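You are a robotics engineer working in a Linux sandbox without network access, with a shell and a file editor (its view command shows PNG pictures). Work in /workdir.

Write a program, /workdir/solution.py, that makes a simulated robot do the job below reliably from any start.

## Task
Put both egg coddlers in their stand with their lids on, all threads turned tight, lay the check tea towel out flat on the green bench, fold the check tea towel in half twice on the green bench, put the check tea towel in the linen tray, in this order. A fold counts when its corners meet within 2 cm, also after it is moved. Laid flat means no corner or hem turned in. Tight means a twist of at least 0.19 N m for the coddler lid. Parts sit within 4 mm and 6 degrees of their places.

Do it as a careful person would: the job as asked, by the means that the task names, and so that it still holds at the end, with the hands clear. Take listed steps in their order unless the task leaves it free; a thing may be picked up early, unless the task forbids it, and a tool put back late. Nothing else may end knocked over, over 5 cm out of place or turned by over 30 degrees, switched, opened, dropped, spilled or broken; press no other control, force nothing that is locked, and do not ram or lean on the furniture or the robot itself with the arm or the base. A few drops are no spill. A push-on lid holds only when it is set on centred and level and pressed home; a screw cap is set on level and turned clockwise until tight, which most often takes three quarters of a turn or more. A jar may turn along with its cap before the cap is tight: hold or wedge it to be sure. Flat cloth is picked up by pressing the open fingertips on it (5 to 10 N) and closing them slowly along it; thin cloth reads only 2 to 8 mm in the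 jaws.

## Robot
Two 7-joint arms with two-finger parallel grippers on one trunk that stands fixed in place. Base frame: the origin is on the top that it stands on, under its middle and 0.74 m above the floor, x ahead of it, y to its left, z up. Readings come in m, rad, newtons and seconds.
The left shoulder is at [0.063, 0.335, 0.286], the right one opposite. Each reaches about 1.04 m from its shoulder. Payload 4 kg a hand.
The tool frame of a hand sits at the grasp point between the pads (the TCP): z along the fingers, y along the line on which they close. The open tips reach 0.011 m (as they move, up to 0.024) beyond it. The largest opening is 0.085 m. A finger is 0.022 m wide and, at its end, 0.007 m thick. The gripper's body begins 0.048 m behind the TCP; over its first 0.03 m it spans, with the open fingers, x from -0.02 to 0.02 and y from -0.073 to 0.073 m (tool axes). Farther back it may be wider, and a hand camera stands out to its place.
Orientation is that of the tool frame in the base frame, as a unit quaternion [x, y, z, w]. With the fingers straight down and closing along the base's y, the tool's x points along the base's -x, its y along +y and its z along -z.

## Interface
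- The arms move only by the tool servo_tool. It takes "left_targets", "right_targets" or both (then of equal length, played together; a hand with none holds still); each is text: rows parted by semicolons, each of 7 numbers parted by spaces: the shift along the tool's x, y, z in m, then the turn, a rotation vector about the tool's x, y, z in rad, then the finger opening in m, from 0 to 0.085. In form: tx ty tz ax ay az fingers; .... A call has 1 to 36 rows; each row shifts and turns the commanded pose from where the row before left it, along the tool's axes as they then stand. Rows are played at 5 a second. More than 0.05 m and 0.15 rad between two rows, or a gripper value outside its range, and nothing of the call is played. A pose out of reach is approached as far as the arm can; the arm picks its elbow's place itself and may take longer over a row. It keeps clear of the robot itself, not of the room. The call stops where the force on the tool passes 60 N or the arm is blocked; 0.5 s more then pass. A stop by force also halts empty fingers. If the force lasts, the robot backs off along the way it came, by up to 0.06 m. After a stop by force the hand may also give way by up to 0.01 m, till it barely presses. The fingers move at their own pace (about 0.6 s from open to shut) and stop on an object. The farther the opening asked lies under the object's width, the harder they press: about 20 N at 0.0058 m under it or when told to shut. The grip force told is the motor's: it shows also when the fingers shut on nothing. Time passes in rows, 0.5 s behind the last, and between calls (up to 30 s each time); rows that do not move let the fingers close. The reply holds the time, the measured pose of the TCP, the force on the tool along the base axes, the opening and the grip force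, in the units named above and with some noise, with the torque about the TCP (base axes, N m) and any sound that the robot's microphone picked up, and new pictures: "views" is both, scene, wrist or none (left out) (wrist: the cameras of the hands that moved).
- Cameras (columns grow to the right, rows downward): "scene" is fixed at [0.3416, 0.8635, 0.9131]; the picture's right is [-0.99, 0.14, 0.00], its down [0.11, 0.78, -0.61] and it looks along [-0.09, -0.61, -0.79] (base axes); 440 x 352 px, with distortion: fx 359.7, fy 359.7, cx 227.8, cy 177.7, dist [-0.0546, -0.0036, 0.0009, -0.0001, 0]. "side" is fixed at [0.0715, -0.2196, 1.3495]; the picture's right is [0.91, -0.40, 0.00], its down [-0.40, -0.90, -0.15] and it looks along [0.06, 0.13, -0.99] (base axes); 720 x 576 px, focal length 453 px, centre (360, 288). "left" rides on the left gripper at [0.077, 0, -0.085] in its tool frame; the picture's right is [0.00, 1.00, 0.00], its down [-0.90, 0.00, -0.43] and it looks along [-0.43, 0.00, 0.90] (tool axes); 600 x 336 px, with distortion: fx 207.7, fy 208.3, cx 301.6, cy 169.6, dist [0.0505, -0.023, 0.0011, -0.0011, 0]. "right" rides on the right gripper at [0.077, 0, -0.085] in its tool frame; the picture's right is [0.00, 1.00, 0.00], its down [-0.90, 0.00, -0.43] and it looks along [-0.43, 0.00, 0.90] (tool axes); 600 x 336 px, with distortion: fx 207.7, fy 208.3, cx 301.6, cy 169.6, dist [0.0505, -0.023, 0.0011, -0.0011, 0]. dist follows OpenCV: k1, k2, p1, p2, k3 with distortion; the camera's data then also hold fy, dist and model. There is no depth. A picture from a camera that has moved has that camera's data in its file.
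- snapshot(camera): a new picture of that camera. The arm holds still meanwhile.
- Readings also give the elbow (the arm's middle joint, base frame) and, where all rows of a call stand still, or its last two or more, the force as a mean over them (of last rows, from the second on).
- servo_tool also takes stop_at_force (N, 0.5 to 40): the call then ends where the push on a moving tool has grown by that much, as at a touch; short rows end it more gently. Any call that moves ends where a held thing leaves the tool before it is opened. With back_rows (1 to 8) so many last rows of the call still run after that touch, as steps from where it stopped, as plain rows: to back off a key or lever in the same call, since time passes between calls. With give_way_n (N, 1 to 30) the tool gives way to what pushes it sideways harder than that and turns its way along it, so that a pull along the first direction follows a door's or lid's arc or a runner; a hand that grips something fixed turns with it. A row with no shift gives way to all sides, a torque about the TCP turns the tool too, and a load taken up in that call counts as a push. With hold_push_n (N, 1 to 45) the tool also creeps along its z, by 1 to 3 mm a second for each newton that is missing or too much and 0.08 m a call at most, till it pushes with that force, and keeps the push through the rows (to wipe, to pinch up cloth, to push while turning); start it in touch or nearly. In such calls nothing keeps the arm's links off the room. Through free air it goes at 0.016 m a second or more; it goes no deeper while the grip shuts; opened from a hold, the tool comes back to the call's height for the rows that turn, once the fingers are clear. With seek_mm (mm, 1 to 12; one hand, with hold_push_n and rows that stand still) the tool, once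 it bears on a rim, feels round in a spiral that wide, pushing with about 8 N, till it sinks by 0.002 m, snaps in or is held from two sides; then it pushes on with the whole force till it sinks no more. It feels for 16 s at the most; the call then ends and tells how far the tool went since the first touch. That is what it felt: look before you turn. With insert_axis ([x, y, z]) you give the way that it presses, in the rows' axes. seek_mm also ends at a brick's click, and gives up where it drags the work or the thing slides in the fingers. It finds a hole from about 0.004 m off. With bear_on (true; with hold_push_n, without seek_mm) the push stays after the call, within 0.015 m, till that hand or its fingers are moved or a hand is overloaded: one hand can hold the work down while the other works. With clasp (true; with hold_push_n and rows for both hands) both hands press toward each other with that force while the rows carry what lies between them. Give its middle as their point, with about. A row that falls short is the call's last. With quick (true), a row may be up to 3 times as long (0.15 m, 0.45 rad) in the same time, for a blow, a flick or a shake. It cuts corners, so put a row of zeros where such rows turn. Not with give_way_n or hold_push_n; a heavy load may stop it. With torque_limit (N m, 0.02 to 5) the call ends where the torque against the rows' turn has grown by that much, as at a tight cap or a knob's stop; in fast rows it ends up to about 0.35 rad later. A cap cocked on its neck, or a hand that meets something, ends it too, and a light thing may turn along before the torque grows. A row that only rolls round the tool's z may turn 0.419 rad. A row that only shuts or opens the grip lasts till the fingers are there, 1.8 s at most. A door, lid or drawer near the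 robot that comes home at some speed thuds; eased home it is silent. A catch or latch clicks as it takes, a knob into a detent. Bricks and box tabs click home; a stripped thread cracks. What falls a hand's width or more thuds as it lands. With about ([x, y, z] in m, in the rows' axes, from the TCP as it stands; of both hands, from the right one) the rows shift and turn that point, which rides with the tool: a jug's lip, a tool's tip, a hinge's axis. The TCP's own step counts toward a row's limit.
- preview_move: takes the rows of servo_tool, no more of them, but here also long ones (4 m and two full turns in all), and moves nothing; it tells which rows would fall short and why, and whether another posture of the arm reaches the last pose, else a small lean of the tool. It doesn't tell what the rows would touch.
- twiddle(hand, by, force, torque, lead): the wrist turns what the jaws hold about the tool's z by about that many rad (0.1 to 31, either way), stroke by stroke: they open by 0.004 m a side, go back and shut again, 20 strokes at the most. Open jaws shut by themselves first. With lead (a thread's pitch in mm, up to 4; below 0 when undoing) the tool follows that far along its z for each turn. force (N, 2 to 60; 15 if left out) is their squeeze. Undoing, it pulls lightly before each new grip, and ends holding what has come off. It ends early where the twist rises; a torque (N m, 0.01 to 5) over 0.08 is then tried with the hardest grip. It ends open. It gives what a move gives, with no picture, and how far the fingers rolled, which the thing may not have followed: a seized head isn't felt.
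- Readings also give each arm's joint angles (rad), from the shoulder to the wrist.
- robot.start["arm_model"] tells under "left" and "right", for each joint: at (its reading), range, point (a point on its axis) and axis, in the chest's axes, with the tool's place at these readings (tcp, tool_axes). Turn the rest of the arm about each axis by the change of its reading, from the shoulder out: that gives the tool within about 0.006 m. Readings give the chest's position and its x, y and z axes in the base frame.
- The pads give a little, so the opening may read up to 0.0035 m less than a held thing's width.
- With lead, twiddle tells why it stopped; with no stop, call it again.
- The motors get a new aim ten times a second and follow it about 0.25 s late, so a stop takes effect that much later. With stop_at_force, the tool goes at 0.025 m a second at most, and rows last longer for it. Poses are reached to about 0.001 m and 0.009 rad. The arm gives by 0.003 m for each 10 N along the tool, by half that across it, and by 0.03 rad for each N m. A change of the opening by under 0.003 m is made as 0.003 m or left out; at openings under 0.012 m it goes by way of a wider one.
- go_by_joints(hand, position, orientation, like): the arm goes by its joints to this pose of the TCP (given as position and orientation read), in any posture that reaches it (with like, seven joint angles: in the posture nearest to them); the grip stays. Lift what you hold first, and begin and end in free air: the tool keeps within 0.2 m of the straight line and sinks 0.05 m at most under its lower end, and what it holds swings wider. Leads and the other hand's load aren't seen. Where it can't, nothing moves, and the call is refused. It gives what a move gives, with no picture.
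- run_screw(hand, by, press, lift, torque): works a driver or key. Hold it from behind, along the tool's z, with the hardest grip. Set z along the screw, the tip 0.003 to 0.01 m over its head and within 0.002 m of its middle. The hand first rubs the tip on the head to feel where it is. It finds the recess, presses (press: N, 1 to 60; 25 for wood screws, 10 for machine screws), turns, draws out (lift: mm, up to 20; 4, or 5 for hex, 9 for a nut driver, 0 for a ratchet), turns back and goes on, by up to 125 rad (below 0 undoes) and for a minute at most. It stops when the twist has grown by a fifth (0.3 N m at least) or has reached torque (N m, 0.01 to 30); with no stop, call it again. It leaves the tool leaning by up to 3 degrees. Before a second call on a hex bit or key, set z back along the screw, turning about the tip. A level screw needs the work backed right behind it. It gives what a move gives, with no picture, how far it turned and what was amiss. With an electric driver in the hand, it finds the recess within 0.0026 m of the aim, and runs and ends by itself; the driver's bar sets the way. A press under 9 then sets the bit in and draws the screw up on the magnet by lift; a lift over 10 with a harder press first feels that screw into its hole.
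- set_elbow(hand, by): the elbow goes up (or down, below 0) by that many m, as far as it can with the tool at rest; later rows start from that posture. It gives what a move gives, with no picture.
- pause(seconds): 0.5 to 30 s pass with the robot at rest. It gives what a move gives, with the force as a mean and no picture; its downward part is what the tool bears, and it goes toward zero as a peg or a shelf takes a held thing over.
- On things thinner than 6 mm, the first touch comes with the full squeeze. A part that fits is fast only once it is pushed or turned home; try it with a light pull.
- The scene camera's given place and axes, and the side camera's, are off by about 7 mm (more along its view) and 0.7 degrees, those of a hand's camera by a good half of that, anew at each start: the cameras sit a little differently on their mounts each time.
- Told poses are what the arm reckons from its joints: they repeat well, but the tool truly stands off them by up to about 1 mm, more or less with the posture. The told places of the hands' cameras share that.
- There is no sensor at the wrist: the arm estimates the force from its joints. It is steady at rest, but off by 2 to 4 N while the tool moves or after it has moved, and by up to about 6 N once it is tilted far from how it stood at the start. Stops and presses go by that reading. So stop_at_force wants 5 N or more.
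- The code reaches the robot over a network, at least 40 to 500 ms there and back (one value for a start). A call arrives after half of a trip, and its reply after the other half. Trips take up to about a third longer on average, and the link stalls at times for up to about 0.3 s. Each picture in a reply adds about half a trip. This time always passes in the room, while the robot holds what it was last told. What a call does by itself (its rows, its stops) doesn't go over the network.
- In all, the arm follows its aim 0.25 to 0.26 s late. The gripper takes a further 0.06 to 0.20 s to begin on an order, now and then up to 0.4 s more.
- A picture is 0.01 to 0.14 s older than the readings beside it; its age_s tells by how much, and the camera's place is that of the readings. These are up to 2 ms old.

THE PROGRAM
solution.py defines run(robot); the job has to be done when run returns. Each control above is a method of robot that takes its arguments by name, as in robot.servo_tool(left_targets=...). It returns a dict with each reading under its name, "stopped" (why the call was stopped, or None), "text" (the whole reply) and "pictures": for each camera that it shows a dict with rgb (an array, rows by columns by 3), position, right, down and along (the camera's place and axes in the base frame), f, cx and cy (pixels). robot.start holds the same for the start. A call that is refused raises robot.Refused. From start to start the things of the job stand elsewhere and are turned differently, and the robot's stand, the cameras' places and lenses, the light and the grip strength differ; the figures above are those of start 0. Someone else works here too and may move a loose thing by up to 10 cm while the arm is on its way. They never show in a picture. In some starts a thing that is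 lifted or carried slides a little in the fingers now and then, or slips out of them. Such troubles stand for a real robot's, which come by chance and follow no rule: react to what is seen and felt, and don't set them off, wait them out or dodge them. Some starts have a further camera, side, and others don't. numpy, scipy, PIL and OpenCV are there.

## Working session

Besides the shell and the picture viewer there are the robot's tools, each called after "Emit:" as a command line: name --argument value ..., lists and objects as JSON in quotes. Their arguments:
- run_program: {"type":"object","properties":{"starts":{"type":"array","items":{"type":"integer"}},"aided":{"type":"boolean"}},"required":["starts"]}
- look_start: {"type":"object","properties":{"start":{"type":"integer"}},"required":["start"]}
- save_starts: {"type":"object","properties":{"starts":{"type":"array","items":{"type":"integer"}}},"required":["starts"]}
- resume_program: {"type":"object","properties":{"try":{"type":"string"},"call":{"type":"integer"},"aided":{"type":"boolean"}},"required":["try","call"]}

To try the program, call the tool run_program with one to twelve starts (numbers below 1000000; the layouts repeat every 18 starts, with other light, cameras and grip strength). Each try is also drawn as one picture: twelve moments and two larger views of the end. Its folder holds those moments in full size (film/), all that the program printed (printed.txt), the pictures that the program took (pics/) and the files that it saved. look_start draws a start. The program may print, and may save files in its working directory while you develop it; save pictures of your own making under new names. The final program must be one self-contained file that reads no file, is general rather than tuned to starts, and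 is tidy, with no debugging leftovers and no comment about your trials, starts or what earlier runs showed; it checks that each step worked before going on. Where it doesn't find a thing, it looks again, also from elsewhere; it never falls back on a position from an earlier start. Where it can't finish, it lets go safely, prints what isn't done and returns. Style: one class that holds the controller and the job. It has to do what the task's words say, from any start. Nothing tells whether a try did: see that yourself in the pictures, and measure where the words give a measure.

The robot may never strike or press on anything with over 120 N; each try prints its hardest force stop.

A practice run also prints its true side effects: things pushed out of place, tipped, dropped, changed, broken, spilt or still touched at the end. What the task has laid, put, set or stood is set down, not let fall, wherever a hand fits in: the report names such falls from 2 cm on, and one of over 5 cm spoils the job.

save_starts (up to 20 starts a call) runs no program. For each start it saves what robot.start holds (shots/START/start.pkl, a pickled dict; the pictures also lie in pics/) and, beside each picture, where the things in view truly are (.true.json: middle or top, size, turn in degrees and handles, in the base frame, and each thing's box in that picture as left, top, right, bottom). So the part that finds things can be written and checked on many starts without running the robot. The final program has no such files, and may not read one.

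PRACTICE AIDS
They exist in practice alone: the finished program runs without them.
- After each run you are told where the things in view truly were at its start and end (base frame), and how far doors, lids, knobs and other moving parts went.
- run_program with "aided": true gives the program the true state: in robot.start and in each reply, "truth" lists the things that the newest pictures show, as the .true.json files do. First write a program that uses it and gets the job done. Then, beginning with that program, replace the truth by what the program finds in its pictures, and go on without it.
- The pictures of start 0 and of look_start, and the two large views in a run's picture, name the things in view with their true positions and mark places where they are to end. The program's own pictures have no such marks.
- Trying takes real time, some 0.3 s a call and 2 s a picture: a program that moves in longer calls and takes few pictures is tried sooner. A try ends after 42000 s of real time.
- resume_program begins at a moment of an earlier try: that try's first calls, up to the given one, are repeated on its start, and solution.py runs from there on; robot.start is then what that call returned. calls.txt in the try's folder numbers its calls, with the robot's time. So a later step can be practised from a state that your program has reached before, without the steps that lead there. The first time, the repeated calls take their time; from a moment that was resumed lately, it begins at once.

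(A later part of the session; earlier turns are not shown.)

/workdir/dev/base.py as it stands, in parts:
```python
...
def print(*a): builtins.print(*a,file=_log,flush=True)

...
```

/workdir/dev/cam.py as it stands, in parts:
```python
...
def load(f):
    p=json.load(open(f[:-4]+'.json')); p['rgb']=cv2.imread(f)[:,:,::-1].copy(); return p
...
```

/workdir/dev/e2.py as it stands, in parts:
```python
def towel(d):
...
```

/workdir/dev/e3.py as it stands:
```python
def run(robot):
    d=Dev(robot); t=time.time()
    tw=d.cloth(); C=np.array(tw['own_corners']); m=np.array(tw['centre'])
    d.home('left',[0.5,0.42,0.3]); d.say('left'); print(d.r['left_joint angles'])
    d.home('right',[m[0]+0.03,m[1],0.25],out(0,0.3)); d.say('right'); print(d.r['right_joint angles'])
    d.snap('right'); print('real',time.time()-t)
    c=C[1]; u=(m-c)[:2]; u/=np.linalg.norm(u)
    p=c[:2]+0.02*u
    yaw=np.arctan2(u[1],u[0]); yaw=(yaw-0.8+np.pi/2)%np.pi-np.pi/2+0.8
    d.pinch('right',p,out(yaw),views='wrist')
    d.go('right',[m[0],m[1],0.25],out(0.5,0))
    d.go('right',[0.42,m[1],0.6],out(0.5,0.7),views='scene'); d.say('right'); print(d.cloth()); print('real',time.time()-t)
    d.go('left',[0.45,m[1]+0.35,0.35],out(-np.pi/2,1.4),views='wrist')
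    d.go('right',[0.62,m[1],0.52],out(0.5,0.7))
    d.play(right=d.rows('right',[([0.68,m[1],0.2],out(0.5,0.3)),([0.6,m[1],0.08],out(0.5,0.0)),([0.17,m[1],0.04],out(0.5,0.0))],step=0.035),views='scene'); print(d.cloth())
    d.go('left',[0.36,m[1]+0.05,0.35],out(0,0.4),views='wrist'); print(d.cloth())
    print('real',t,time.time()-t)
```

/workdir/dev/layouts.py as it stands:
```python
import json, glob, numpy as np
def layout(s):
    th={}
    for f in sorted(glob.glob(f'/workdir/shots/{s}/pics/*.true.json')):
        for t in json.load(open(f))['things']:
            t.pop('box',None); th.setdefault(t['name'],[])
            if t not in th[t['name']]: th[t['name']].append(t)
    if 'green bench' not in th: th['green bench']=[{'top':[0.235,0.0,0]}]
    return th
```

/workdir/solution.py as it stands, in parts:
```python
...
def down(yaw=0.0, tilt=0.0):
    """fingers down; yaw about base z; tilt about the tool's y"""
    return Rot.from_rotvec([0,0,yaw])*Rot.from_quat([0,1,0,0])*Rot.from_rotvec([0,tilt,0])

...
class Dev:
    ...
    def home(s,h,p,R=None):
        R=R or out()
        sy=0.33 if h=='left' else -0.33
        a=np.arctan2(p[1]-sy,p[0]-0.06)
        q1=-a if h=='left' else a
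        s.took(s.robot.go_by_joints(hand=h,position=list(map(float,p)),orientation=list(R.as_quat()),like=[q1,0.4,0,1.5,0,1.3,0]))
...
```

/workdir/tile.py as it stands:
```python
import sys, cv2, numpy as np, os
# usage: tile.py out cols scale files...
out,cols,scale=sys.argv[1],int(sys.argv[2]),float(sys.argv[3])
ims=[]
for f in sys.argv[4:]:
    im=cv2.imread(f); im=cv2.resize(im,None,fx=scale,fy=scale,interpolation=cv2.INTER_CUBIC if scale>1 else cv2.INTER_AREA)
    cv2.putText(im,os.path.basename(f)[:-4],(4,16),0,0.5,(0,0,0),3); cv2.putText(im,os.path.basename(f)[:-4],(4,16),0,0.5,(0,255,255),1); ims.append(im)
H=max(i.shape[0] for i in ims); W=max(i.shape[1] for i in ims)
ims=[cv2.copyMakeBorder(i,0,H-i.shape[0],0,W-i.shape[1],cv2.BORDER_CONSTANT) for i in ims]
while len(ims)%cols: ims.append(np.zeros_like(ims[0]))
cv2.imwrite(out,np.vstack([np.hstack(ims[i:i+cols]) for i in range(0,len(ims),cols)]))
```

```bash
cd /workdir && python3 - <<'E'
import pickle,numpy as np
d=pickle.load(open('/workdir/shots/0/start.pkl','rb'))
for h in ('left',):
    m=d['arm_model'][h]; print(h,m)
for s in range(0,18,2):
    e=pickle.load(open(f'/workdir/shots/{s}/start.pkl','rb')); print(s,e['chest position'],np.round(e['left_position'],2),np.round(e['right_position'],2),e['chest axes'][0],end=' | ')
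E
python3 tile.py view/a.png 2 1.3 runs/008_start12/film/0[26]*.png
```

```text
left {'at': [0.51191, 0.41609, 0.93654, 1.39417, -0.33161, 1.4961, -2.73371], 'range': [[-3.05433, 3.05433], [-2.19911, 2.19911], [-3.05433, 3.05433], [0.03491, 2.53073], [-3.05433, 3.05433], [-2.04204, 2.04204], [-3.05433, 3.05433]], 'point': [[0.06, 0.33, -0.1283], [0.0626, 0.3347, 0.0], [0.1399, 0.2986, 0.1925], [0.2163, 0.2513, 0.3828], [0.4093, 0.3281, 0.3651], [0.5064, 0.3698, 0.3571], [0.5063, 0.3697, 0.1897]], 'axis': [[0.0, 0.0, -1.0], [0.4899, 0.8718, 0.0], [0.3524, -0.198, 0.9147], [-0.352, 0.8776, 0.3256], [0.9156, 0.3951, -0.0751], [-0.3961, 0.9182, 0.0009], [-0.0008, 0.0006, -1.0]], 'slides': [False, False, False, False, False, False, False], 'tcp': [0.5062, 0.3698, 0.0476], 'tool_axes': [[-1.0, 0.0006, 0.0008], [0.0006, 1.0, 0.0006], [-0.0008, 0.0006, -1.0]]}
0 [0.0002, -0.0, 0.2859] [0.51 0.37 0.33] [ 0.54 -0.09  0.27] [1.0, 0.0, 0.0] | 2 [0.0002, 0.0, 0.2858] [0.39 0.56 0.35] [0.38 0.01 0.3 ] [1.0, 0.0, 0.0] | 4 [-0.0, 0.0, 0.2859] [0.51 0.37 0.32] [ 0.46 -0.04  0.25] [1.0, 0.0, 0.0] | 6 [0.0, 0.0002, 0.2858] [0.5  0.38 0.26] [ 0.45 -0.09  0.26] [1.0, 0.0, 0.0] | 8 [-0.0, 0.0001, 0.2859] [0.48 0.53 0.33] [ 0.38 -0.01  0.31] [1.0, 0.0, 0.0] | 10 [-0.0001, -0.0001, 0.2859] [0.53 0.4  0.31] [ 0.46 -0.07  0.27] [1.0, 0.0, 0.0] | 12 [0.0001, -0.0001, 0.2858] [0.49 0.49 0.33] [ 0.46 -0.06  0.28] [1.0, 0.0, 0.0] | 14 [-0.0, -0.0001, 0.286] [0.45 0.6  0.24] [0.38 0.01 0.33] [1.0, 0.0, 0.0] | 16 [0.0002, -0.0001, 0.286] [0.21 0.78 0.25] [0.37 0.05 0.29] [1.0, 0.0, 0.0] | 
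```

View /workdir/view/a.png

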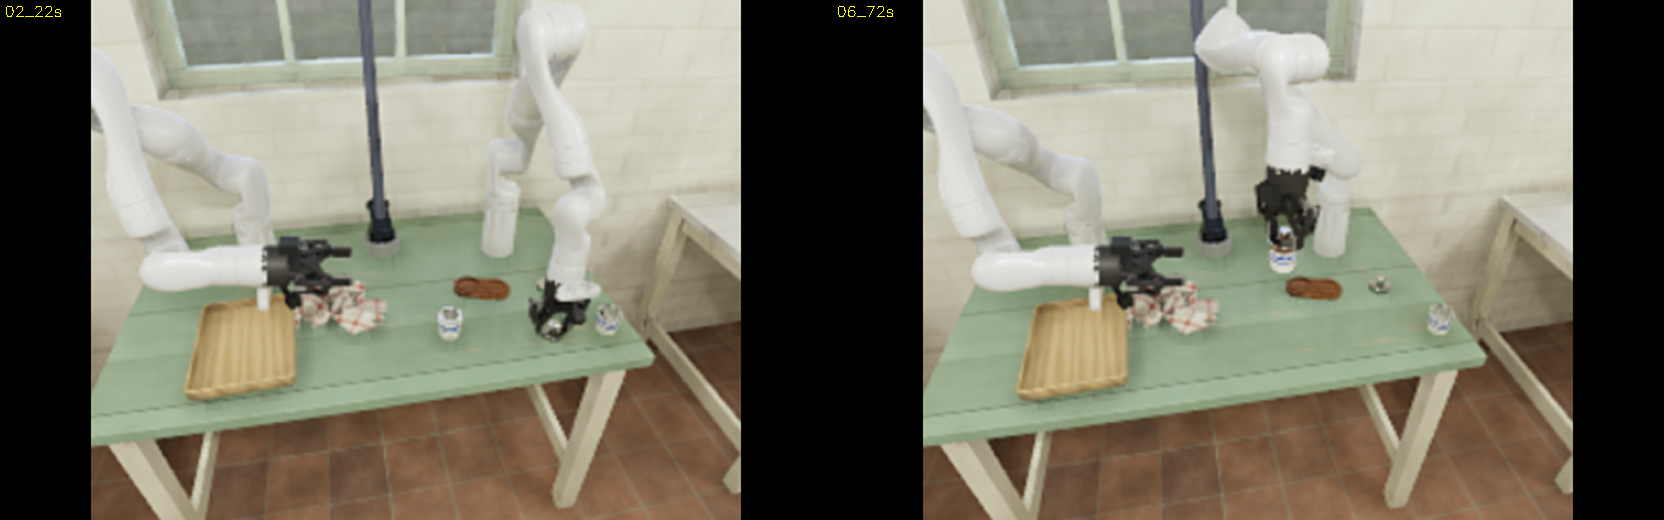

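```bash
cd /workdir && cat > src/00_head.py <<'E'
"""Close two egg coddlers and stand them in their stand; spread, fold and stow a tea towel.

A pose is the vector (x, y, z, yaw, tilt): the fingers always close along a level line, the hand
camera sits on the side that yaw points to, and a positive tilt leans the fingers toward that side.
"""
import cv2
import numpy as np
from scipy import ndimage, optimize
from scipy.spatial.transform import Rotation

HANDS = ("left", "right")
OPEN = 0.085
TO_WRIST = 0.31
MAST = ((0.0, 0.0, 0.025, 2.0), (0.0, 0.0, 0.055, 0.12))   # upright cylinders: x, y, radius, top


def wrap(angle):
    return (angle + np.pi) % (2 * np.pi) - np.pi


def heading(angle):
    return np.stack([np.cos(angle), np.sin(angle)], -1)


def bearing(vector):
    return np.arctan2(vector[..., 1], vector[..., 0])


def norm(vector):
    return np.linalg.norm(vector, axis=-1)


def tool_axes(pose):
    """The tool's x, y and z as the columns of a matrix, for one pose or an array of them."""
    c, s = np.cos(pose[..., 3]), np.sin(pose[..., 3])
    ct, st = np.cos(pose[..., 4]), np.sin(pose[..., 4])
    columns = ((ct * c, ct * s, st), (s, -c, 0 * c), (st * c, st * s, -ct))
    return np.stack([np.stack(column, -1) for column in columns], -1)


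def raised(pose, by):
    return pose + np.array([0, 0, by, 0, 0])


def at_height(pose, z):
    pose = np.array(pose, float)
    pose[..., 2] = z
    return pose


def blend(start, end, steps):
    """Evenly spaced states after start, up to end, along the last axis but one."""
    share = np.linspace(0, 1, steps + 1)[1:, None]
    return start[..., None, :] + share * (end - start)[..., None, :]


def tip_reach(gap):
    """How far the fingertips stand beyond the TCP at this opening."""
    return np.interp(gap, [0, 0.035, 0.058, OPEN], [0.027, 0.0255, 0.021, 0.012])


def hand_balls(gap):
    """Balls (x, y, z, radius) in the tool frame that cover the hand; the first two are the tips."""
    tip, half = tip_reach(gap), gap / 2
    pairs = [(0, half + 0.002, tip - 0.008, 0.008), (0, half + 0.005, tip - 0.026, 0.012),
             (0, half + 0.012, -0.035, 0.017), (0, max(half + 0.01, 0.04), -0.065, 0.021),
             (0, 0.015, -0.115, 0.04), (0.085, 0.033, -0.097, 0.022)]
    middle = [(0.08, 0, -0.097, 0.022), (0, 0, -0.07, 0.022)]
    middle += [(0, 0, -back, 0.047) for back in (0.16, 0.21, 0.26, TO_WRIST)]
    return np.array([(x, side * y, z, r) for x, y, z, r in pairs for side in (1, -1)] + middle)


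def cylinder_gap(balls, cylinders):
    """Distances between balls (..., 4) and upright cylinders (n, 4), as (..., n)."""
    across = norm(balls[..., None, :2] - cylinders[:, :2]) - cylinders[:, 2]
    above = balls[..., None, 2] - cylinders[:, 3]
    outside = np.hypot(np.maximum(across, 0), np.maximum(above, 0))
    return outside + np.minimum(np.maximum(across, above), 0) - balls[..., None, 3]


E
cat > src/10_motion.py <<'E'
class Job:
    """The controller of the two arms, and the job that they do."""

    def __init__(self, robot):
        self.robot = robot
        self.now = dict(robot.start)
        self.grip = {hand: OPEN for hand in HANDS}
        chest = np.array(self.now["chest position"])
        self.arms = {}
        for hand in HANDS:
            arm = {key: np.array(value, float) for key, value in robot.start["arm_model"][hand].items()}
            arm["point"] += chest
            arm["tcp"] += chest
            arm["axis"] /= norm(arm["axis"])[:, None]
            arm["tool_axes"] = Rotation.from_matrix(arm["tool_axes"].T).as_matrix()
            self.arms[hand] = arm
        self.base = {hand: self.arms[hand]["point"][0, :2] for hand in HANDS}
        self.mount = {hand: np.zeros(6) for hand in HANDS}
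        self.bench = {"back": -0.1}
        self.things = []

    # ------------------------------------------------------------------ readings and rows

    def call(self, control, **arguments):
        reply = getattr(self.robot, control)(**arguments)
        self.now.update(reply)
        return reply

    def pose(self, hand):
        axes = Rotation.from_quat(self.now[hand + "_orientation"]).as_matrix()
        yaw = np.arctan2(axes[0, 1], -axes[1, 1])
        return np.r_[self.now[hand + "_position"], yaw, np.arctan2(axes[:2, 2] @ heading(yaw), -axes[2, 2])]

    def gap(self, hand):
        return self.now[hand + "_finger_gap"]

    def play(self, paths, grips=None, **options):
        """Play one row for each pose of the hands' paths. Returns why it stopped, or None."""
        texts = {}
        for hand, path in paths.items():
            places = np.vstack([self.now[hand + "_position"], path[:, :3]])
            turns = Rotation.concatenate([Rotation.from_quat(self.now[hand + "_orientation"]),
                                          Rotation.from_matrix(tool_axes(path))])
            back = turns[:-1].inv()
            openings = np.broadcast_to((grips or {}).get(hand, self.grip[hand]), len(path))
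            rows = np.c_[back.apply(np.diff(places, axis=0)), (back * turns[1:]).as_rotvec(), openings]
            texts[hand] = [" ".join(f"{value:.5f}" for value in row) for row in rows]
            self.grip[hand] = float(openings[-1])
        for first in range(0, len(path), 36):
            targets = {hand + "_targets": "; ".join(rows[first:first + 36]) for hand, rows in texts.items()}
            stopped = self.call("servo_tool", **targets, **options)["stopped"]
            if stopped:
                return stopped
        return None

    def roll(self, hand, turns, grips, **options):
        """Rows that stay in place and only roll about the fingers or work them."""
        turns, grips = np.broadcast_arrays(turns, grips)
        self.grip[hand] = float(grips[-1])
        rows = "; ".join(f"0 0 0 0 0 {turn:.4f} {grip:.4f}" for turn, grip in zip(turns, grips))
        return self.call("servo_tool", **{hand + "_targets": rows}, **options)["stopped"]

    def fingers(self, hand, opening):
        self.roll(hand, [0], opening)
        return self.gap(hand)

    def paced(self, corners, step=0.042, ease=False):
        """Rows along the lines through the hands' corners, all hands keeping time."""
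        lines = {}
        for hand, way in corners.items():
            lines[hand] = np.vstack([self.pose(hand), way])
            lines[hand][0, 3] = lines[hand][1, 3] - wrap(lines[hand][1, 3] - lines[hand][0, 3])
        moves = np.stack([np.diff(line, axis=0) for line in lines.values()])
        effort = np.maximum(norm(moves[..., :3]) / step, norm(moves[..., 3:]) / 0.135).max(0)
        clock = np.r_[0, np.cumsum(effort + 1e-6)]
        share = np.linspace(0, 1, int(clock[-1] * (1.5 if ease else 1)) + 2)[1:]
        ticks = clock[-1] * (share ** 2 * (3 - 2 * share) if ease else share)
        return {hand: np.stack([np.interp(ticks, clock, column) for column in line.T], -1)
                for hand, line in lines.items()}

    def move(self, hand, way, grip=None, step=0.042, **options):
        """Go in straight lines through one pose or several. Returns why it stopped, or None."""
        return self.play(self.paced({hand: way}, step), None if grip is None else {hand: grip}, **options)

    def go(self, hand, way, **options):
        """A move through free air, which has to arrive."""
        stopped = self.move(hand, way, **options)
        if stopped or norm(self.pose(hand)[:3] - np.atleast_2d(way)[-1, :3]) > 0.012:
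            raise RuntimeError(f"the {hand} hand did not arrive: {stopped or 'out of reach'}")

    # ------------------------------------------------------------------ planning

    def chain(self, hand, angles):
        """Joint points, joint axes, TCP and tool axes for a batch of joint angles."""
        arm = self.arms[hand]
        turn, shift = np.tile(np.eye(3), (len(angles), 1, 1)), np.zeros((len(angles), 3))
        points, axes = [], []
        for point, axis, angle in zip(arm["point"], arm["axis"], (angles - arm["at"]).T):
            points.append(turn @ point + shift)
            axes.append(turn @ axis)
            turn = turn @ Rotation.from_rotvec(angle[:, None] * axis).as_matrix()
            shift = points[-1] - turn @ point
        return np.stack(points, 1), np.stack(axes, 1), turn @ arm["tcp"] + shift, turn @ arm["tool_axes"]

    def arm_balls(self, hand, angles, gap):
        """Balls that cover the hand, then the forearm, then the upper arm, in the base frame."""
        points, _, tcp, axes = self.chain(hand, angles)
        local = hand_balls(gap)
        centres = np.concatenate([tcp[:, None] + local[:, :3] @ axes.transpose(0, 2, 1),
                                  blend(points[:, 5], points[:, 3], 4), blend(points[:, 3], points[:, 1], 5)], 1)
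        radii = np.r_[local[:, 3], [0.05] * 9]
        return np.concatenate([centres, np.broadcast_to(radii[:, None], centres.shape[:2] + (1,))], -1)

    def follow(self, hand, paths, angles=None):
        """Joint angles along a batch of paths, as the servo would find them, and what they miss by."""
        angles = np.broadcast_to(self.now[hand + "_joint angles"] if angles is None else angles, (len(paths), 7))
        course, misses = [], []
        for poses in paths.transpose(1, 0, 2):
            for _ in range(3):
                points, axes, tcp, turned = self.chain(hand, angles)
                twist = Rotation.from_matrix(tool_axes(poses) @ turned.transpose(0, 2, 1)).as_rotvec()
                error = np.c_[poses[:, :3] - tcp, twist]
                slopes = np.concatenate([np.cross(axes, tcp[:, None] - points), axes], -1)
                square = slopes.transpose(0, 2, 1) @ slopes + 1e-4 * np.eye(6)
                angles = angles + np.clip((slopes @ np.linalg.solve(square, error[..., None]))[..., 0], -0.4, 0.4)
            course.append(angles)
            misses.append(norm(error[:, :3]))
        return np.stack(course, 1), np.stack(misses, 1)

    def slack(self, hand, paths, gap=None, skip=(), angles=None, alone=False):
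        """For each path, the least room (m) that it leaves to joint limits, the robot and the things."""
        course, misses = self.follow(hand, paths, angles)
        limits = self.arms[hand]["range"]
        rooms = [0.12 * np.minimum(course - limits[:, 0], limits[:, 1] - course).min(-1),
                 0.12 * (course[..., 3] - 0.35), 0.05 - 10 * misses]
        balls = self.arm_balls(hand, course.reshape(-1, 7), self.grip[hand] if gap is None else gap)
        balls = balls.reshape(course.shape[:2] + (-1, 4))
        other = HANDS[hand == "left"]
        fixed = np.array(MAST + ((*self.base[other], 0.05, 0.35),))
        rooms.append(cylinder_gap(balls, fixed).min((-1, -2)) - 0.012)
        rooms.append(cylinder_gap(balls[:, :, :-7], np.array([(*self.base[hand], 0.05, 0.35)])).min((-1, -2)) - 0.012)
        rooms.append((balls[..., 0] - balls[..., 3]).min(-1) - self.bench["back"] - 0.01)
        rooms.append((balls[:, :, 2:, 2] - balls[:, :, 2:, 3]).min(-1) + 0.01)
        things = [cylinder for thing in self.things if not any(thing is one for one in skip)
                  for cylinder in self.cylinders(thing)]
        if things:
            rooms.append(2 * cylinder_gap(balls, np.array(things)).min((-1, -2)))
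        if not alone:
            theirs = self.arm_balls(other, np.array([self.now[other + "_joint angles"]]), self.grip[other])[0]
            apart = norm(balls[..., None, :3] - theirs[:, :3]) - balls[..., None, 3] - theirs[:, 3]
            rooms.append(apart.min((-1, -2)) - 0.012)
        return np.min(rooms, axis=(0, 2))

    def routes(self, hand, start, goals, over):
        """Paths from start to the goals: up to the height over, round the arm's base, and down."""
        start, goals = np.broadcast_arrays(start, goals)
        ends = []
        for pose in (start, goals):
            away = pose[..., :2] - self.base[hand]
            ends.append(np.stack([norm(away), bearing(away), np.maximum(pose[..., 2], over),
                                  wrap(pose[..., 3] - bearing(away)), pose[..., 4]], -1))
        polar = np.concatenate([ends[0][..., None, :], blend(*ends, 14)], -2)
        arc = np.concatenate([self.base[hand] + polar[..., :1] * heading(polar[..., 1]), polar[..., 2:]], -1)
        arc[..., 3] += polar[..., 1]
        first, last = arc[..., 0, :], arc[..., -1, :]
        return np.concatenate([blend(at_height(first, start[..., 2]), first, 3), arc[..., 1:, :],
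                               blend(last, at_height(last, goals[..., 2]), 5)], -2)

    def pick_route(self, hand, goals, over, gap=None, skip=(), merit=0.0):
        """The best of the routes to several goals that would all do, or None if none is free."""
        start = self.pose(hand)
        paths = self.routes(hand, start, goals, over)
        room = self.slack(hand, paths, gap, skip)
        turning = norm(paths[:, -1, 3:] - paths[:, 0, 3:])
        best = np.argmax(np.minimum(room, 0.03) + np.where(room > 0, merit - 0.002 * turning, -1))
        return paths[best] if room[best] > 0 else None

    def unwind(self, hand, pose):
        """Go by the joints to a pose in free air, into the posture with the elbow up."""
        swing = bearing(pose[:2] - self.base[hand]) * np.sign(self.arms[hand]["axis"][0, 2])
        like = [float(swing), 0.4, 0, 1.5, 0, 1.3, 0]
        self.call("go_by_joints", hand=hand, position=pose[:3].tolist(), like=like,
                  orientation=Rotation.from_matrix(tool_axes(pose)).as_quat().tolist())

    def lift_elbow(self, hand):
        """Bring an elbow that has drifted sideways back up."""
        points = self.chain(hand, np.array([self.now[hand + "_joint angles"]]))[0][0]
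        line = (points[5] - points[1]) / norm(points[5] - points[1])
        out = points[3] - points[1] - line * (line @ (points[3] - points[1]))
        missing = norm(out) * norm(line[:2]) - out[2]
        if missing > 0.025:
            self.call("set_elbow", hand=hand, by=float(missing))

    def travel(self, hand, goals, over=0.2, grip=None):
        """Take the empty hand through the air to the best of these poses."""
        goals = np.atleast_2d(goals)
        path = self.pick_route(hand, goals, over, grip)
        if path is None:
            self.lift_elbow(hand)
            path = self.pick_route(hand, goals, over + 0.08, grip)
        if path is None:
            raise RuntimeError(f"the {hand} hand finds no free way")
        self.go(hand, path, grip=grip)

    def park(self, hand):
        side = np.sign(self.base[hand][1])
        self.travel(hand, np.r_[self.base[hand] + [0.3, side * 0.15], 0.3, side * 0.45, 0.15])

E
cat > src/20_camera.py <<'E'
    # ------------------------------------------------------------------ cameras

    def look(self, hand):
        """A new picture from this hand's camera."""
        picture = dict(self.call("snapshot", camera=hand)["pictures"][hand])
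        picture.update(hand=hand, gap=self.gap(hand),
                       angles={side: np.array([self.now[side + "_joint angles"]]) for side in HANDS},
                       gaps={side: self.gap(side) for side in HANDS})
        return picture

E
cat > src/30_coddlers.py <<'E'
    # ------------------------------------------------------------------ the coddlers

    @staticmethod
    def cylinders(thing):
        """Upright cylinders that cover a thing."""
        at, kind = thing["at"], thing["kind"]
        if kind == "stand":
            return [(*(at + side * WELL * heading(thing["yaw"])), 0.038, 0.02) for side in (-1, 0, 1)]
        if kind == "tray":
            along, across = heading(thing["yaw"]), heading(thing["yaw"] + np.pi / 2)
            return [(*(at + a * along + b * across), 0.05, 0.03)
                    for a in np.linspace(-0.095, 0.095, 5) for b in np.linspace(-0.065, 0.065, 4)]
        z = thing["z"]
        return [(*at, radius, z + top) for radius, top in BULK[kind]]

    @staticmethod
    def grips(kind, at, z, tilt):
        """Poses all round in which the pads meet a jar's belly or a lid's knob."""
        yaw = np.linspace(-np.pi, np.pi, 24, endpoint=False)
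        width, tips = GRIPS[kind]
        pad = tip_reach(width) - 0.009
        height = z + tips + 0.009 * np.cos(tilt) + 0.011 * abs(np.sin(tilt))
        poses = np.c_[np.tile([*at, height], (len(yaw), 1)), yaw, np.full(len(yaw), tilt)]
        poses[:, :3] -= pad * tool_axes(poses)[..., 2]
        return poses

    def headroom(self, paths, skip, least):
        """How high the foot of a carried thing has to ride along these paths."""
        cylinders = np.array([c for thing in self.things if not any(thing is one for one in skip)
                              for c in self.cylinders(thing)])
        near = norm(paths[..., None, :2] - cylinders[:, :2]) < cylinders[:, 2] + 0.075
        return max(least, np.where(near, cylinders[:, 3], 0).max() + 0.02)

    def plan_carry(self, thing, to, z, onto=()):
        """The route to a grip on a thing that also lets the hand set it down at to, on height z."""
        kind, skip = thing["kind"], (thing, *onto)
        for tilt in (0, -0.3, 0.35, -0.45, 0.5, -0.6, 0.65, 0.8):
            takes, puts = self.grips(kind, thing["at"], thing["z"], tilt), self.grips(kind, to, z, tilt)
            there = self.routes("left", self.pose("left"), takes, 0.17)
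            room = self.slack("left", there, GRIPS[kind][0] + 0.028, (thing,))
            room -= 0.002 * abs(there[:, -1, 3] - there[:, 0, 3]) * (room > 0.02)
            for best in np.argsort(-room)[:4]:
                if room[best] > 0.004:
                    angles = self.follow("left", there[best:best + 1])[0][0, -1]
                    onward = self.routes("left", there[best, -1], puts, 0.17)
                    if self.slack("left", onward, GRIPS[kind][0] + 0.012, skip, angles).max() > 0.004:
                        return there[best]
        return None

    def take(self, thing, plan):
        """Grip a thing where the hand's camera finds it from close above. plan() gives the route."""
        width = GRIPS[thing["kind"]][0]
        for _ in range(4):
            path, planned = plan(), thing["at"].copy()
            if path is None:
                self.lift_elbow("left")
                path = plan()
            if path is None:
                raise RuntimeError(f"no grip on the {thing['kind']} is in reach")
            grip = path[-1].copy()
            self.go("left", np.vstack([path[:-5], raised(grip, 0.075)]), grip=OPEN)
            self.locate(thing, "left")
            if norm(thing["at"] - planned) < 0.015:
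                break
        else:
            raise RuntimeError(f"the {thing['kind']} does not stay in its place")
        grip[:2] += thing["at"] - planned
        self.go("left", raised(grip, 0.045), grip=width + 0.028)
        if self.move("left", grip, step=0.015, stop_at_force=12) or abs(self.fingers("left", 0) - width) > 0.004:
            raise RuntimeError(f"the grip on the {thing['kind']} failed")

    def carry(self, thing, to, z, onto=()):
        """Bring the held thing to just above its new place. Returns the pose that sets it down."""
        here, skip = self.pose("left"), (thing, *onto)
        puts = self.grips(thing["kind"], to, z, here[4])
        ride = self.headroom(self.routes("left", here, puts[0], 0), (thing,), z + 0.02)
        over = max(ride + puts[0, 2] - z, here[2] + 0.02)
        for extra in (0, 0.04, 0.09):
            path = self.pick_route("left", puts, over + extra, GRIPS[thing["kind"]][0] + 0.012, skip)
            if path is not None:
                self.go("left", path[:-5], step=0.03)
                if abs(self.gap("left") - GRIPS[thing["kind"]][0]) > 0.005:
                    raise RuntimeError(f"the {thing['kind']} slipped out of the fingers")
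                return path[-1]
        raise RuntimeError(f"no way to carry the {thing['kind']}")

    def set_down(self, pose):
        """Lower the held thing till it stands. Returns how far above this pose that was."""
        self.go("left", raised(pose, 0.016))
        self.move("left", raised(pose, -0.012), step=0.004, stop_at_force=6)
        return self.pose("left")[2] - pose[2]

    def let_go(self, hand):
        self.fingers(hand, min(self.gap(hand) + 0.014, OPEN))
        self.go(hand, raised(self.pose(hand), 0.06))

    def screwing_room(self, thing, at):
        """Room for the upright hand to turn right round on a coddler at this place."""
        poses = self.grips("coddler", at, 0, 0)
        start = poses[0].copy()
        start[3] = bearing(at - self.base["left"]) + SWEEP / 2
        path = np.vstack([self.routes("left", self.pose("left"), start, 0.2),
                          blend(start, start - [0, 0, 0, SWEEP, 0], 20)])
        path[:, 3] = np.unwrap(path[:, 3])
        return self.slack("left", path[None], 0.045, (thing,))[0]

    def work_place(self, jar):
        """Where the jar's lid can be screwed on: where it stands, or at the nearest free place."""
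        x, y = np.meshgrid(np.arange(0.1, 0.56, 0.025), np.arange(0.0, 0.8, 0.025))
        places = np.vstack([jar["at"], np.c_[x.ravel(), y.ravel()]])
        others = np.array([c for thing in self.things if thing is not jar for c in self.cylinders(thing)])
        free = (norm(places[:, None] - others[:, :2]) - others[:, 2]).min(1)
        away = norm(places - self.base["left"])
        needed = np.r_[0.04, np.full(len(places) - 1, 0.07)]
        fit = (free > needed) & (self.bare_bench(places) > needed) & (away > 0.23 + needed) & (away < 0.55)
        for place in sorted(places[fit], key=lambda place: norm(place - jar["at"]))[:12]:
            if self.screwing_room(jar, place) > 0.005:
                return place
        raise RuntimeError("there is no free place to screw the lid on")

    def shift_jar(self, jar, to):
        self.take(jar, lambda: self.plan_carry(jar, to, 0))
        self.set_down(self.carry(jar, to, 0))
        jar.update(at=to.copy(), z=0.0)
        self.let_go("left")

    def put_lid_on(self, jar, lid):
        """Set a lid on the jar's collar. The two count as one coddler from then on."""
        self.take(lid, lambda: self.plan_carry(lid, jar["at"], LID_RESTS, (jar,)))
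        planned = jar["at"].copy()
        pose = self.carry(lid, planned, LID_RESTS, (jar,))
        self.set_down(pose)
        self.things = [thing for thing in self.things if thing is not lid]
        jar.update(kind="coddler", tight=False)
        self.let_go("left")

    def screw_lid(self, coddler):
        """Turn the lid home. The push that goes with it keeps the jar from turning on the bench."""
        def plan():
            pose = self.grips("coddler", coddler["at"], 0.003, 0)[0]
            pose[3] = bearing(coddler["at"] - self.base["left"]) + SWEEP / 2
            return self.pick_route("left", pose[None], 0.17, 0.05, (coddler,))

        for push in (20, 45, 45):
            self.take(coddler, plan)
            self.roll("left", [0] * 5, 0, hold_push_n=push)
            self.note("pressed")
            self.roll("left", [SWEEP / 18] * 18, 0, hold_push_n=push)
            self.note("turned")
            self.let_go("left")
        coddler["tight"] = True

    def put_in_stand(self, coddler, stand, side):
        def well():
            return stand["at"] + side * WELL * heading(stand["yaw"])

        self.take(coddler, lambda: self.plan_carry(coddler, well(), WELL_FLOOR))
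        high = self.set_down(self.carry(coddler, well(), WELL_FLOOR))
        self.note("in stand %.4f" % high)
        coddler.update(at=well(), z=WELL_FLOOR)
        self.let_go("left")

    def do_coddlers(self):
        stand = self.find("stand")[0]
        sides = sorted((-1, 1), key=lambda side: norm(stand["at"] + side * WELL * heading(stand["yaw"]) - self.base["left"]))
        for side in sides:
            jar = max(self.find("jar"), key=lambda thing: norm(thing["at"] - self.base["left"]))
            place = self.work_place(jar)
            if norm(place - jar["at"]) > 0:
                self.shift_jar(jar, place)
            lid = min(self.find("lid"), key=lambda thing: norm(thing["at"] - jar["at"]))
            self.put_lid_on(jar, lid)
            self.screw_lid(jar)
            self.put_in_stand(jar, stand, side)

    def find(self, kind):
        return [thing for thing in self.things if thing["kind"] == kind]

E
python3 - <<'E'
p='/workdir/src/00_head.py'; s=open(p).read()
s=s.replace('''top

''','''top

WELL, WELL_FLOOR = 0.036, 0.012     # a well's distance from the stand's middle, and its floor
LID_RESTS = 0.0525                  # height of a lid's lower edge while it rests loose on a jar
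SWEEP = 5.4                         # turn of one screwing stroke
BULK = {"jar": [(0.027, 0.058)], "lid": [(0.029, 0.013), (0.012, 0.035)],
        "coddler": [(0.029, 0.063), (0.012, 0.085)]}                      # radius and top
GRIPS = {"jar": (0.053, 0.028), "lid": (0.0236, 0.0155), "coddler": (0.0236, 0.065)}   # width, height of tips

''',1)
open(p,'w').write(s)
E
cat > build.sh <<'E'
#!/bin/bash
# build.sh [dev files...] : concatenates src/*.py (and dev overrides) into solution.py
cd /workdir; cat src/*.py "$@" > solution.py
E
chmod +x build.sh
cat > dev/devbase.py <<'E'

# ======================= DEV =======================
import builtins, pickle, traceback
np.set_printoptions(precision=4, suppress=True, linewidth=200)
_log=open('log.txt','w')
def log(*a): builtins.print(*a,file=_log,flush=True)
class DevJob(Job):
    def __init__(s,robot):
        s.truth=robot.start.get('truth'); s.npic=0; s.ncall=0
        Job.__init__(s,robot)
        s.layout=None
    def call(s,control,**a):
        r=Job.call(s,control,**a); s.ncall+=1
        if r.get('truth'):
            names={t['name'] for t in r['truth']}
            s.truth=r['truth']+[t for t in (s.truth or []) if t['name'] not in names]
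        if r.get('stopped'): log('  [%d] stopped:'%s.ncall,r['stopped'][:110])
        return r
    def true(s,name): return [t for t in s.truth or [] if t['name']==name]
    def look(s,hand,tag=''):
        p=Job.look(s,hand); s.npic+=1
        q={k:v for k,v in p.items() if k in('rgb','position','right','down','along','f','fy','cx','cy','dist','hand','gap','angles','gaps')}
        q['truth']=s.truth; q['tag']=tag; q['pose']=s.pose(hand); q['call']=s.ncall
        pickle.dump(q,open('look%03d.pkl'%s.npic,'wb')); return p
    def note(s,tag,hand='left'):
        r=s.now; p=s.pose(hand); extra=''
        if s.truth and s.true('egg coddler'):
            a,b=[min(s.true(n),key=lambda t:norm(np.array(t['centre'][:2])-p[:2])) for n in('egg coddler','coddler lid')]
            extra='jar %s %s lid %s tilt %s rel %d'%(a['centre'],a.get('tilt'),b['centre'],b.get('tilt'),(a['yaw']-b['yaw'])%360)
        log('[%d] %.0fs'%(s.ncall,r['time_s']),tag,p,'gap',r[hand+'_finger_gap'],r[hand+'_grip_force'],'F',r[hand+'_wrist_force'],'Mz',r[hand+'_moment'][2],extra)
    def main(s): pass
def run(robot):
    job=Experiment(robot)
    try: job.main()
    except Exception: log(traceback.format_exc()); builtins.print('FAILED',traceback.format_exc()[-200:])
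E
cat > dev/x1.py <<'E'
class Experiment(DevJob):
    def bare_bench(s,places):
        b=np.array(s.true('green bench')[0]['top']); t=np.array(s.true('check tea towel')[0]['centre'][:2])
        return np.minimum(np.minimum(0.34-abs(places[:,0]-b[0]),0.59-abs(places[:,1]-b[1])),norm(places-t)-0.14)
    def locate(s,thing,hand):
        s.look(hand,thing['kind'])
        name={'jar':'egg coddler','coddler':'coddler lid','lid':'coddler lid'}[thing['kind']]
        thing['at']=np.array(min(s.true(name),key=lambda t:norm(np.array(t['centre'][:2])-thing['at']))['centre'][:2])
        s.note('located '+thing['kind'])
    def main(s):
        h=np.pi/2
        s.unwind('right',np.array([0.38,-0.3,0.33,0,0.15])); s.look('right','survey')
        s.unwind('left',np.array([0.38,0.33,0.33,0,0.15])); s.look('left','survey')
        for p in ([0.3,-0.1,0.33,h,0.2],[0.36,-0.02,0.2,0,0.1],[0.33,0.0,0.2,-h,0.5],[0.3,-0.32,0.33,-h,0.2]):
            s.travel('right',np.array(p)); s.look('right','survey')
        s.park('right')
        for p in ([0.25,0.56,0.33,h,0.2],[0.3,0.32,0.33,h,0.2],[0.33,0.0,0.2,h,0.5],[0.36,0.02,0.2,0,0.1],[0.3,0.16,0.33,-h,0.2]):
            s.travel('left',np.array(p)); s.look('left','survey')
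        s.snap=s.call('snapshot',camera='scene')
        s.bench['back']=s.true('green bench')[0]['top'][0]-0.34
        for n,k in(('egg coddler','jar'),('coddler lid','lid'),('coddler stand','stand'),('dry tray','tray')):
            for t in s.true(n): s.things.append(dict(kind=k,at=np.array((t.get('centre') or t['top'])[:2]),z=0.0,yaw=np.radians(t['yaw']+90)))
        log(s.things)
        s.do_coddlers()
        s.travel('left',np.array([0.38,0.33,0.33,0,0.15])); s.look('left','end')
E
./build.sh dev/devbase.py dev/x1.py
cat > dev/fake.py <<'E'
"""Kinematic stand-in for the robot, to test planning offline."""
import sys,pickle,json,os,time
sys.path.insert(0,'/workdir/dev')
from layouts import layout
os.makedirs('/tmp/fake',exist_ok=True); os.chdir('/tmp/fake')
exec(open('/workdir/solution.py').read())
class Fake:
    class Refused(Exception): pass
    def __init__(s,n):
        s.start=pickle.load(open(f'/workdir/shots/{n}/start.pkl','rb'))
        s.start['truth']=[dict(t,name=k) for k,v in layout(n).items() for t in v]
        s.job=None; s.t=0
    def state(s,h,q,gap):
        P,A,tcp,R=s.job.chain(h,q[None])
        return {h+'_position':tcp[0].tolist(),h+'_orientation':Rotation.from_matrix(R[0]).as_quat().tolist(),h+'_joint angles':q.tolist(),h+'_finger_gap':gap,'stopped':None,'time_s':s.t}
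    def servo_tool(s,**kw):
        out={}
        for h in HANDS:
            if h+'_targets' not in kw: continue
            rows=np.array([r.split() for r in kw[h+'_targets'].split(';')],float); assert len(rows)<=36
            p=np.array(s.job.now[h+'_position']); R=Rotation.from_quat(s.job.now[h+'_orientation']); path=[]
            for r in rows:
                assert norm(r[:3])<=0.05 and (norm(r[3:6])<=0.15 or (norm(r[:5])<1e-6 and abs(r[5])<0.419)),r
                p=p+R.apply(r[:3]); R=R*Rotation.from_rotvec(r[3:6]); a=R.as_matrix(); yaw=np.arctan2(a[0,1],-a[1,1])
                path.append(np.r_[p,yaw,np.arctan2(a[:2,2]@heading(yaw),-a[2,2])])
            q=s.job.follow(h,np.array(path)[None])[0][0,-1]
            g=rows[-1,6] or getattr(s.job,'expect',0.002)
            out.update(s.state(h,q,g))
        s.t+=len(rows)*0.2+0.8; out['time_s']=s.t
        return out
    def go_by_joints(s,hand,position,orientation,like):
        a=Rotation.from_quat(orientation).as_matrix(); yaw=np.arctan2(a[0,1],-a[1,1])
        p=np.r_[position,yaw,np.arctan2(a[:2,2]@heading(yaw),-a[2,2])]; s.t+=9
        return s.state(hand,s.job.follow(hand,np.tile(p,(1,8,1)),np.array(like))[0][0,-1],s.job.gap(hand))
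    def set_elbow(s,hand,by):
        q=np.array(s.job.now[hand+'_joint angles']); p=s.job.pose(hand); s.t+=3
        for _ in range(30):
            c=np.tile(q,(3,1)); c[:,2]+=[-0.1,0,0.1]; c=s.job.follow(hand,np.tile(p,(3,1,1)),c)[0][:,-1]
            q=c[np.argmax(s.job.chain(hand,c)[0][:,3,2])]
        return s.state(hand,q,s.job.gap(hand))
    def snapshot(s,camera): s.t+=0.5; return {'pictures':{camera:{}}}
E
cat > /tmp/t1.py <<'E'
exec(open('/workdir/dev/fake.py').read())
class T(Experiment):
    def locate(s,thing,hand): s.expect=GRIPS[thing['kind']][0]; s.info.append('%s:%.2f'%(thing['kind'][0],s.pose('left')[4]))
    def look(s,*a): pass
for n in range(18):
    r=Fake(n); j=r.job=T(r); j.info=[]; t0=time.time()
    try: j.main(); res='ok'
    except RuntimeError as e: res=str(e)
    print(n,res,'sim %.0f cpu %.0f'%(r.t,time.time()-t0),' '.join(j.info).replace(':0.00','').replace(':-0.00',''),flush=True)
E
python3 /tmp/t1.py
```

```text
0 there is no free place to screw the lid on sim 48 cpu 1 
1 there is no free place to screw the lid on sim 48 cpu 1 
2 there is no free place to screw the lid on sim 48 cpu 1 
3 there is no free place to screw the lid on sim 48 cpu 0 
4 there is no free place to screw the lid on sim 48 cpu 0 
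5 there is no free place to screw the lid on sim 48 cpu 0 
6 there is no free place to screw the lid on sim 48 cpu 0 
7 there is no free place to screw the lid on sim 48 cpu 0 
8 there is no free place to screw the lid on sim 48 cpu 0 
9 there is no free place to screw the lid on sim 48 cpu 0 
10 there is no free place to screw the lid on sim 48 cpu 0 
11 there is no free place to screw the lid on sim 48 cpu 0 
12 there is no free place to screw the lid on sim 48 cpu 0 
13 there is no free place to screw the lid on sim 48 cpu 0 
14 there is no free place to screw the lid on sim 48 cpu 0 
15 there is no free place to screw the lid on sim 48 cpu 0 
16 there is no free place to screw the lid on sim 48 cpu 0 
17 there is no free place to screw the lid on sim 48 cpu 1 
```

```bash
cd /workdir && cat > /tmp/t2.py <<'E'
exec(open('/workdir/dev/fake.py').read())
class T(Experiment):
    def look(s,*a): pass
    def do_coddlers(s):
        jar=s.find('jar')[0]; at=jar['at']; print(at, s.screwing_room(jar,at), s.bare_bench(at[None]), s.now['left_joint angles'])
        poses = s.grips("coddler", at, 0, 0); start = poses[0].copy(); start[3] = bearing(at - s.base["left"]) + SWEEP / 2
        path = np.vstack([s.routes("left", s.pose("left"), start, 0.2), blend(start, start - [0, 0, 0, SWEEP, 0], 20)])
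        c,m=s.follow('left',path[None]); print(np.c_[c[0],m[0]][::3])
r=Fake(0); j=r.job=T(r); j.main()
E
python3 /tmp/t2.py
```

```text
[0.439 0.31 ] -0.007491931243418079 [0.136] [-0.6551097874258344, 0.8346604243216383, -2.1473676923661364, 1.878925089290471, 0.6774543067786051, 1.5532847337401021, 0.03183163205795182]
[[-0.6551  0.8347 -2.1474  1.8789  0.6775  1.5533  0.0318  0.    ]
 [-0.7361  0.7564 -2.0943  1.9109  0.6716  1.4689 -0.1765  0.    ]
 [-0.8655  0.4897 -1.8414  1.9419  0.5833  1.2632 -0.7756  0.    ]
 [-0.6767  0.312  -1.3483  1.9012  0.4342  1.1665 -1.366   0.    ]
 [-0.4968  0.3402 -0.98    1.8578  0.371   1.136  -2.066   0.    ]
 [-0.4471  0.361  -0.7169  1.8587  0.2822  1.036  -2.7326  0.    ]
 [-0.3942  0.4334 -0.5977  1.9406  0.3171  0.8609 -3.0172  0.    ]
 [-0.3198  0.5543 -0.5117  2.0225  0.4284  0.6696 -3.1168  0.    ]
 [-0.4649  0.62   -0.7338  2.0174  0.6179  0.7367 -2.4901  0.    ]
 [-0.5858  0.7127 -0.9459  2.0135  0.7955  0.837  -1.8502  0.    ]
 [-0.6726  0.828  -1.1376  2.0108  0.9481  0.9669 -1.1847  0.    ]
 [-0.7235  0.9523 -1.3003  2.0093  1.0675  1.1115 -0.4862  0.    ]
 [-0.7462  1.0717 -1.4341  2.0087  1.1564  1.2543  0.2421  0.    ]
 [-0.7505  1.1798 -1.5452  2.0086  1.223   1.3868  0.992   0.    ]]
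```

```bash
cd /workdir && cat > dev/x2.py <<'E'
class Experiment(DevJob):
    def call(s,control,**a):
        before={k:v for k,v in s.now.items() if k.endswith(('angles','position','orientation','time_s'))}
        r=DevJob.call(s,control,**a)
        s.rec=getattr(s,'rec',[]); s.rec.append((control,a,before,{k:v for k,v in s.now.items() if k.endswith(('angles','position','orientation','time_s'))}))
        pickle.dump(s.rec,open('rec.pkl','wb')); return r
    def trav(s,hand,p):
        path=s.routes(hand,s.pose(hand),np.array(p,float)[None],0.2)[0]
        q=s.follow(hand,path[None])[0][0,-1]; s.go(hand,path)
        log(hand,p,'pred',q,'got',np.array(s.now[hand+'_joint angles']),s.now['time_s'])
        s.look(hand,'survey')
        n=s.ncall; s.lift_elbow(hand)
        if s.ncall>n: log('   elbow ->',np.array(s.now[hand+'_joint angles']),s.now['time_s'],s.now['text'][:80])
    def main(s):
        h=np.pi/2
        s.unwind('right',np.array([0.38,-0.3,0.33,0,0.15])); s.look('right','survey')
        s.unwind('left',np.array([0.38,0.33,0.33,0,0.15])); s.look('left','survey')
        for p in ([0.3,-0.1,0.33,h,0.2],[0.36,-0.02,0.2,0,0.1],[0.33,0.0,0.2,-h,0.5],[0.3,-0.32,0.33,-h,0.2]): s.trav('right',p)
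        s.park('right')
        for p in ([0.25,0.56,0.33,h,0.2],[0.3,0.32,0.33,h,0.2],[0.33,0.0,0.2,h,0.5],[0.36,0.02,0.2,0,0.1],[0.3,0.16,0.33,-h,0.2]): s.trav('left',p)
        s.call('snapshot',camera='scene')
        rng=np.random.default_rng(int(s.now['left_position'][0]*1e4)+int(s.robot.start['left_position'][1]*1e4))
        for n in ('egg coddler','coddler lid','coddler stand'):
            for t in s.true(n):
                at=np.array(t['centre'][:2]); az=bearing(at-s.base['left']); near=norm(at-s.base['left'])<0.24
                p=s.grips('jar' if n=='egg coddler' else 'lid',at,0,-0.3 if near else 0)[0]; yaw=az+(0 if near else rng.uniform(-1.5,1.5))
                p=np.r_[at+(0.005*heading(yaw) if near else 0),p[2]+0.085,yaw,p[4]]
                path=s.routes('left',s.pose('left'),p[None],0.2)[0]; s.go('left',path); s.look('left',n); s.lift_elbow('left')
        s.trav('left',[0.4,0.33,0.15,0,0])
        for sign in (1,-1,-1,1):
            for k in range(3):
                s.roll('left',[0.3*sign]*3,0.085); log('roll',sign,np.array(s.now['left_joint angles']))
E
./build.sh dev/devbase.py dev/x2.py
```

```text
(no output)
```

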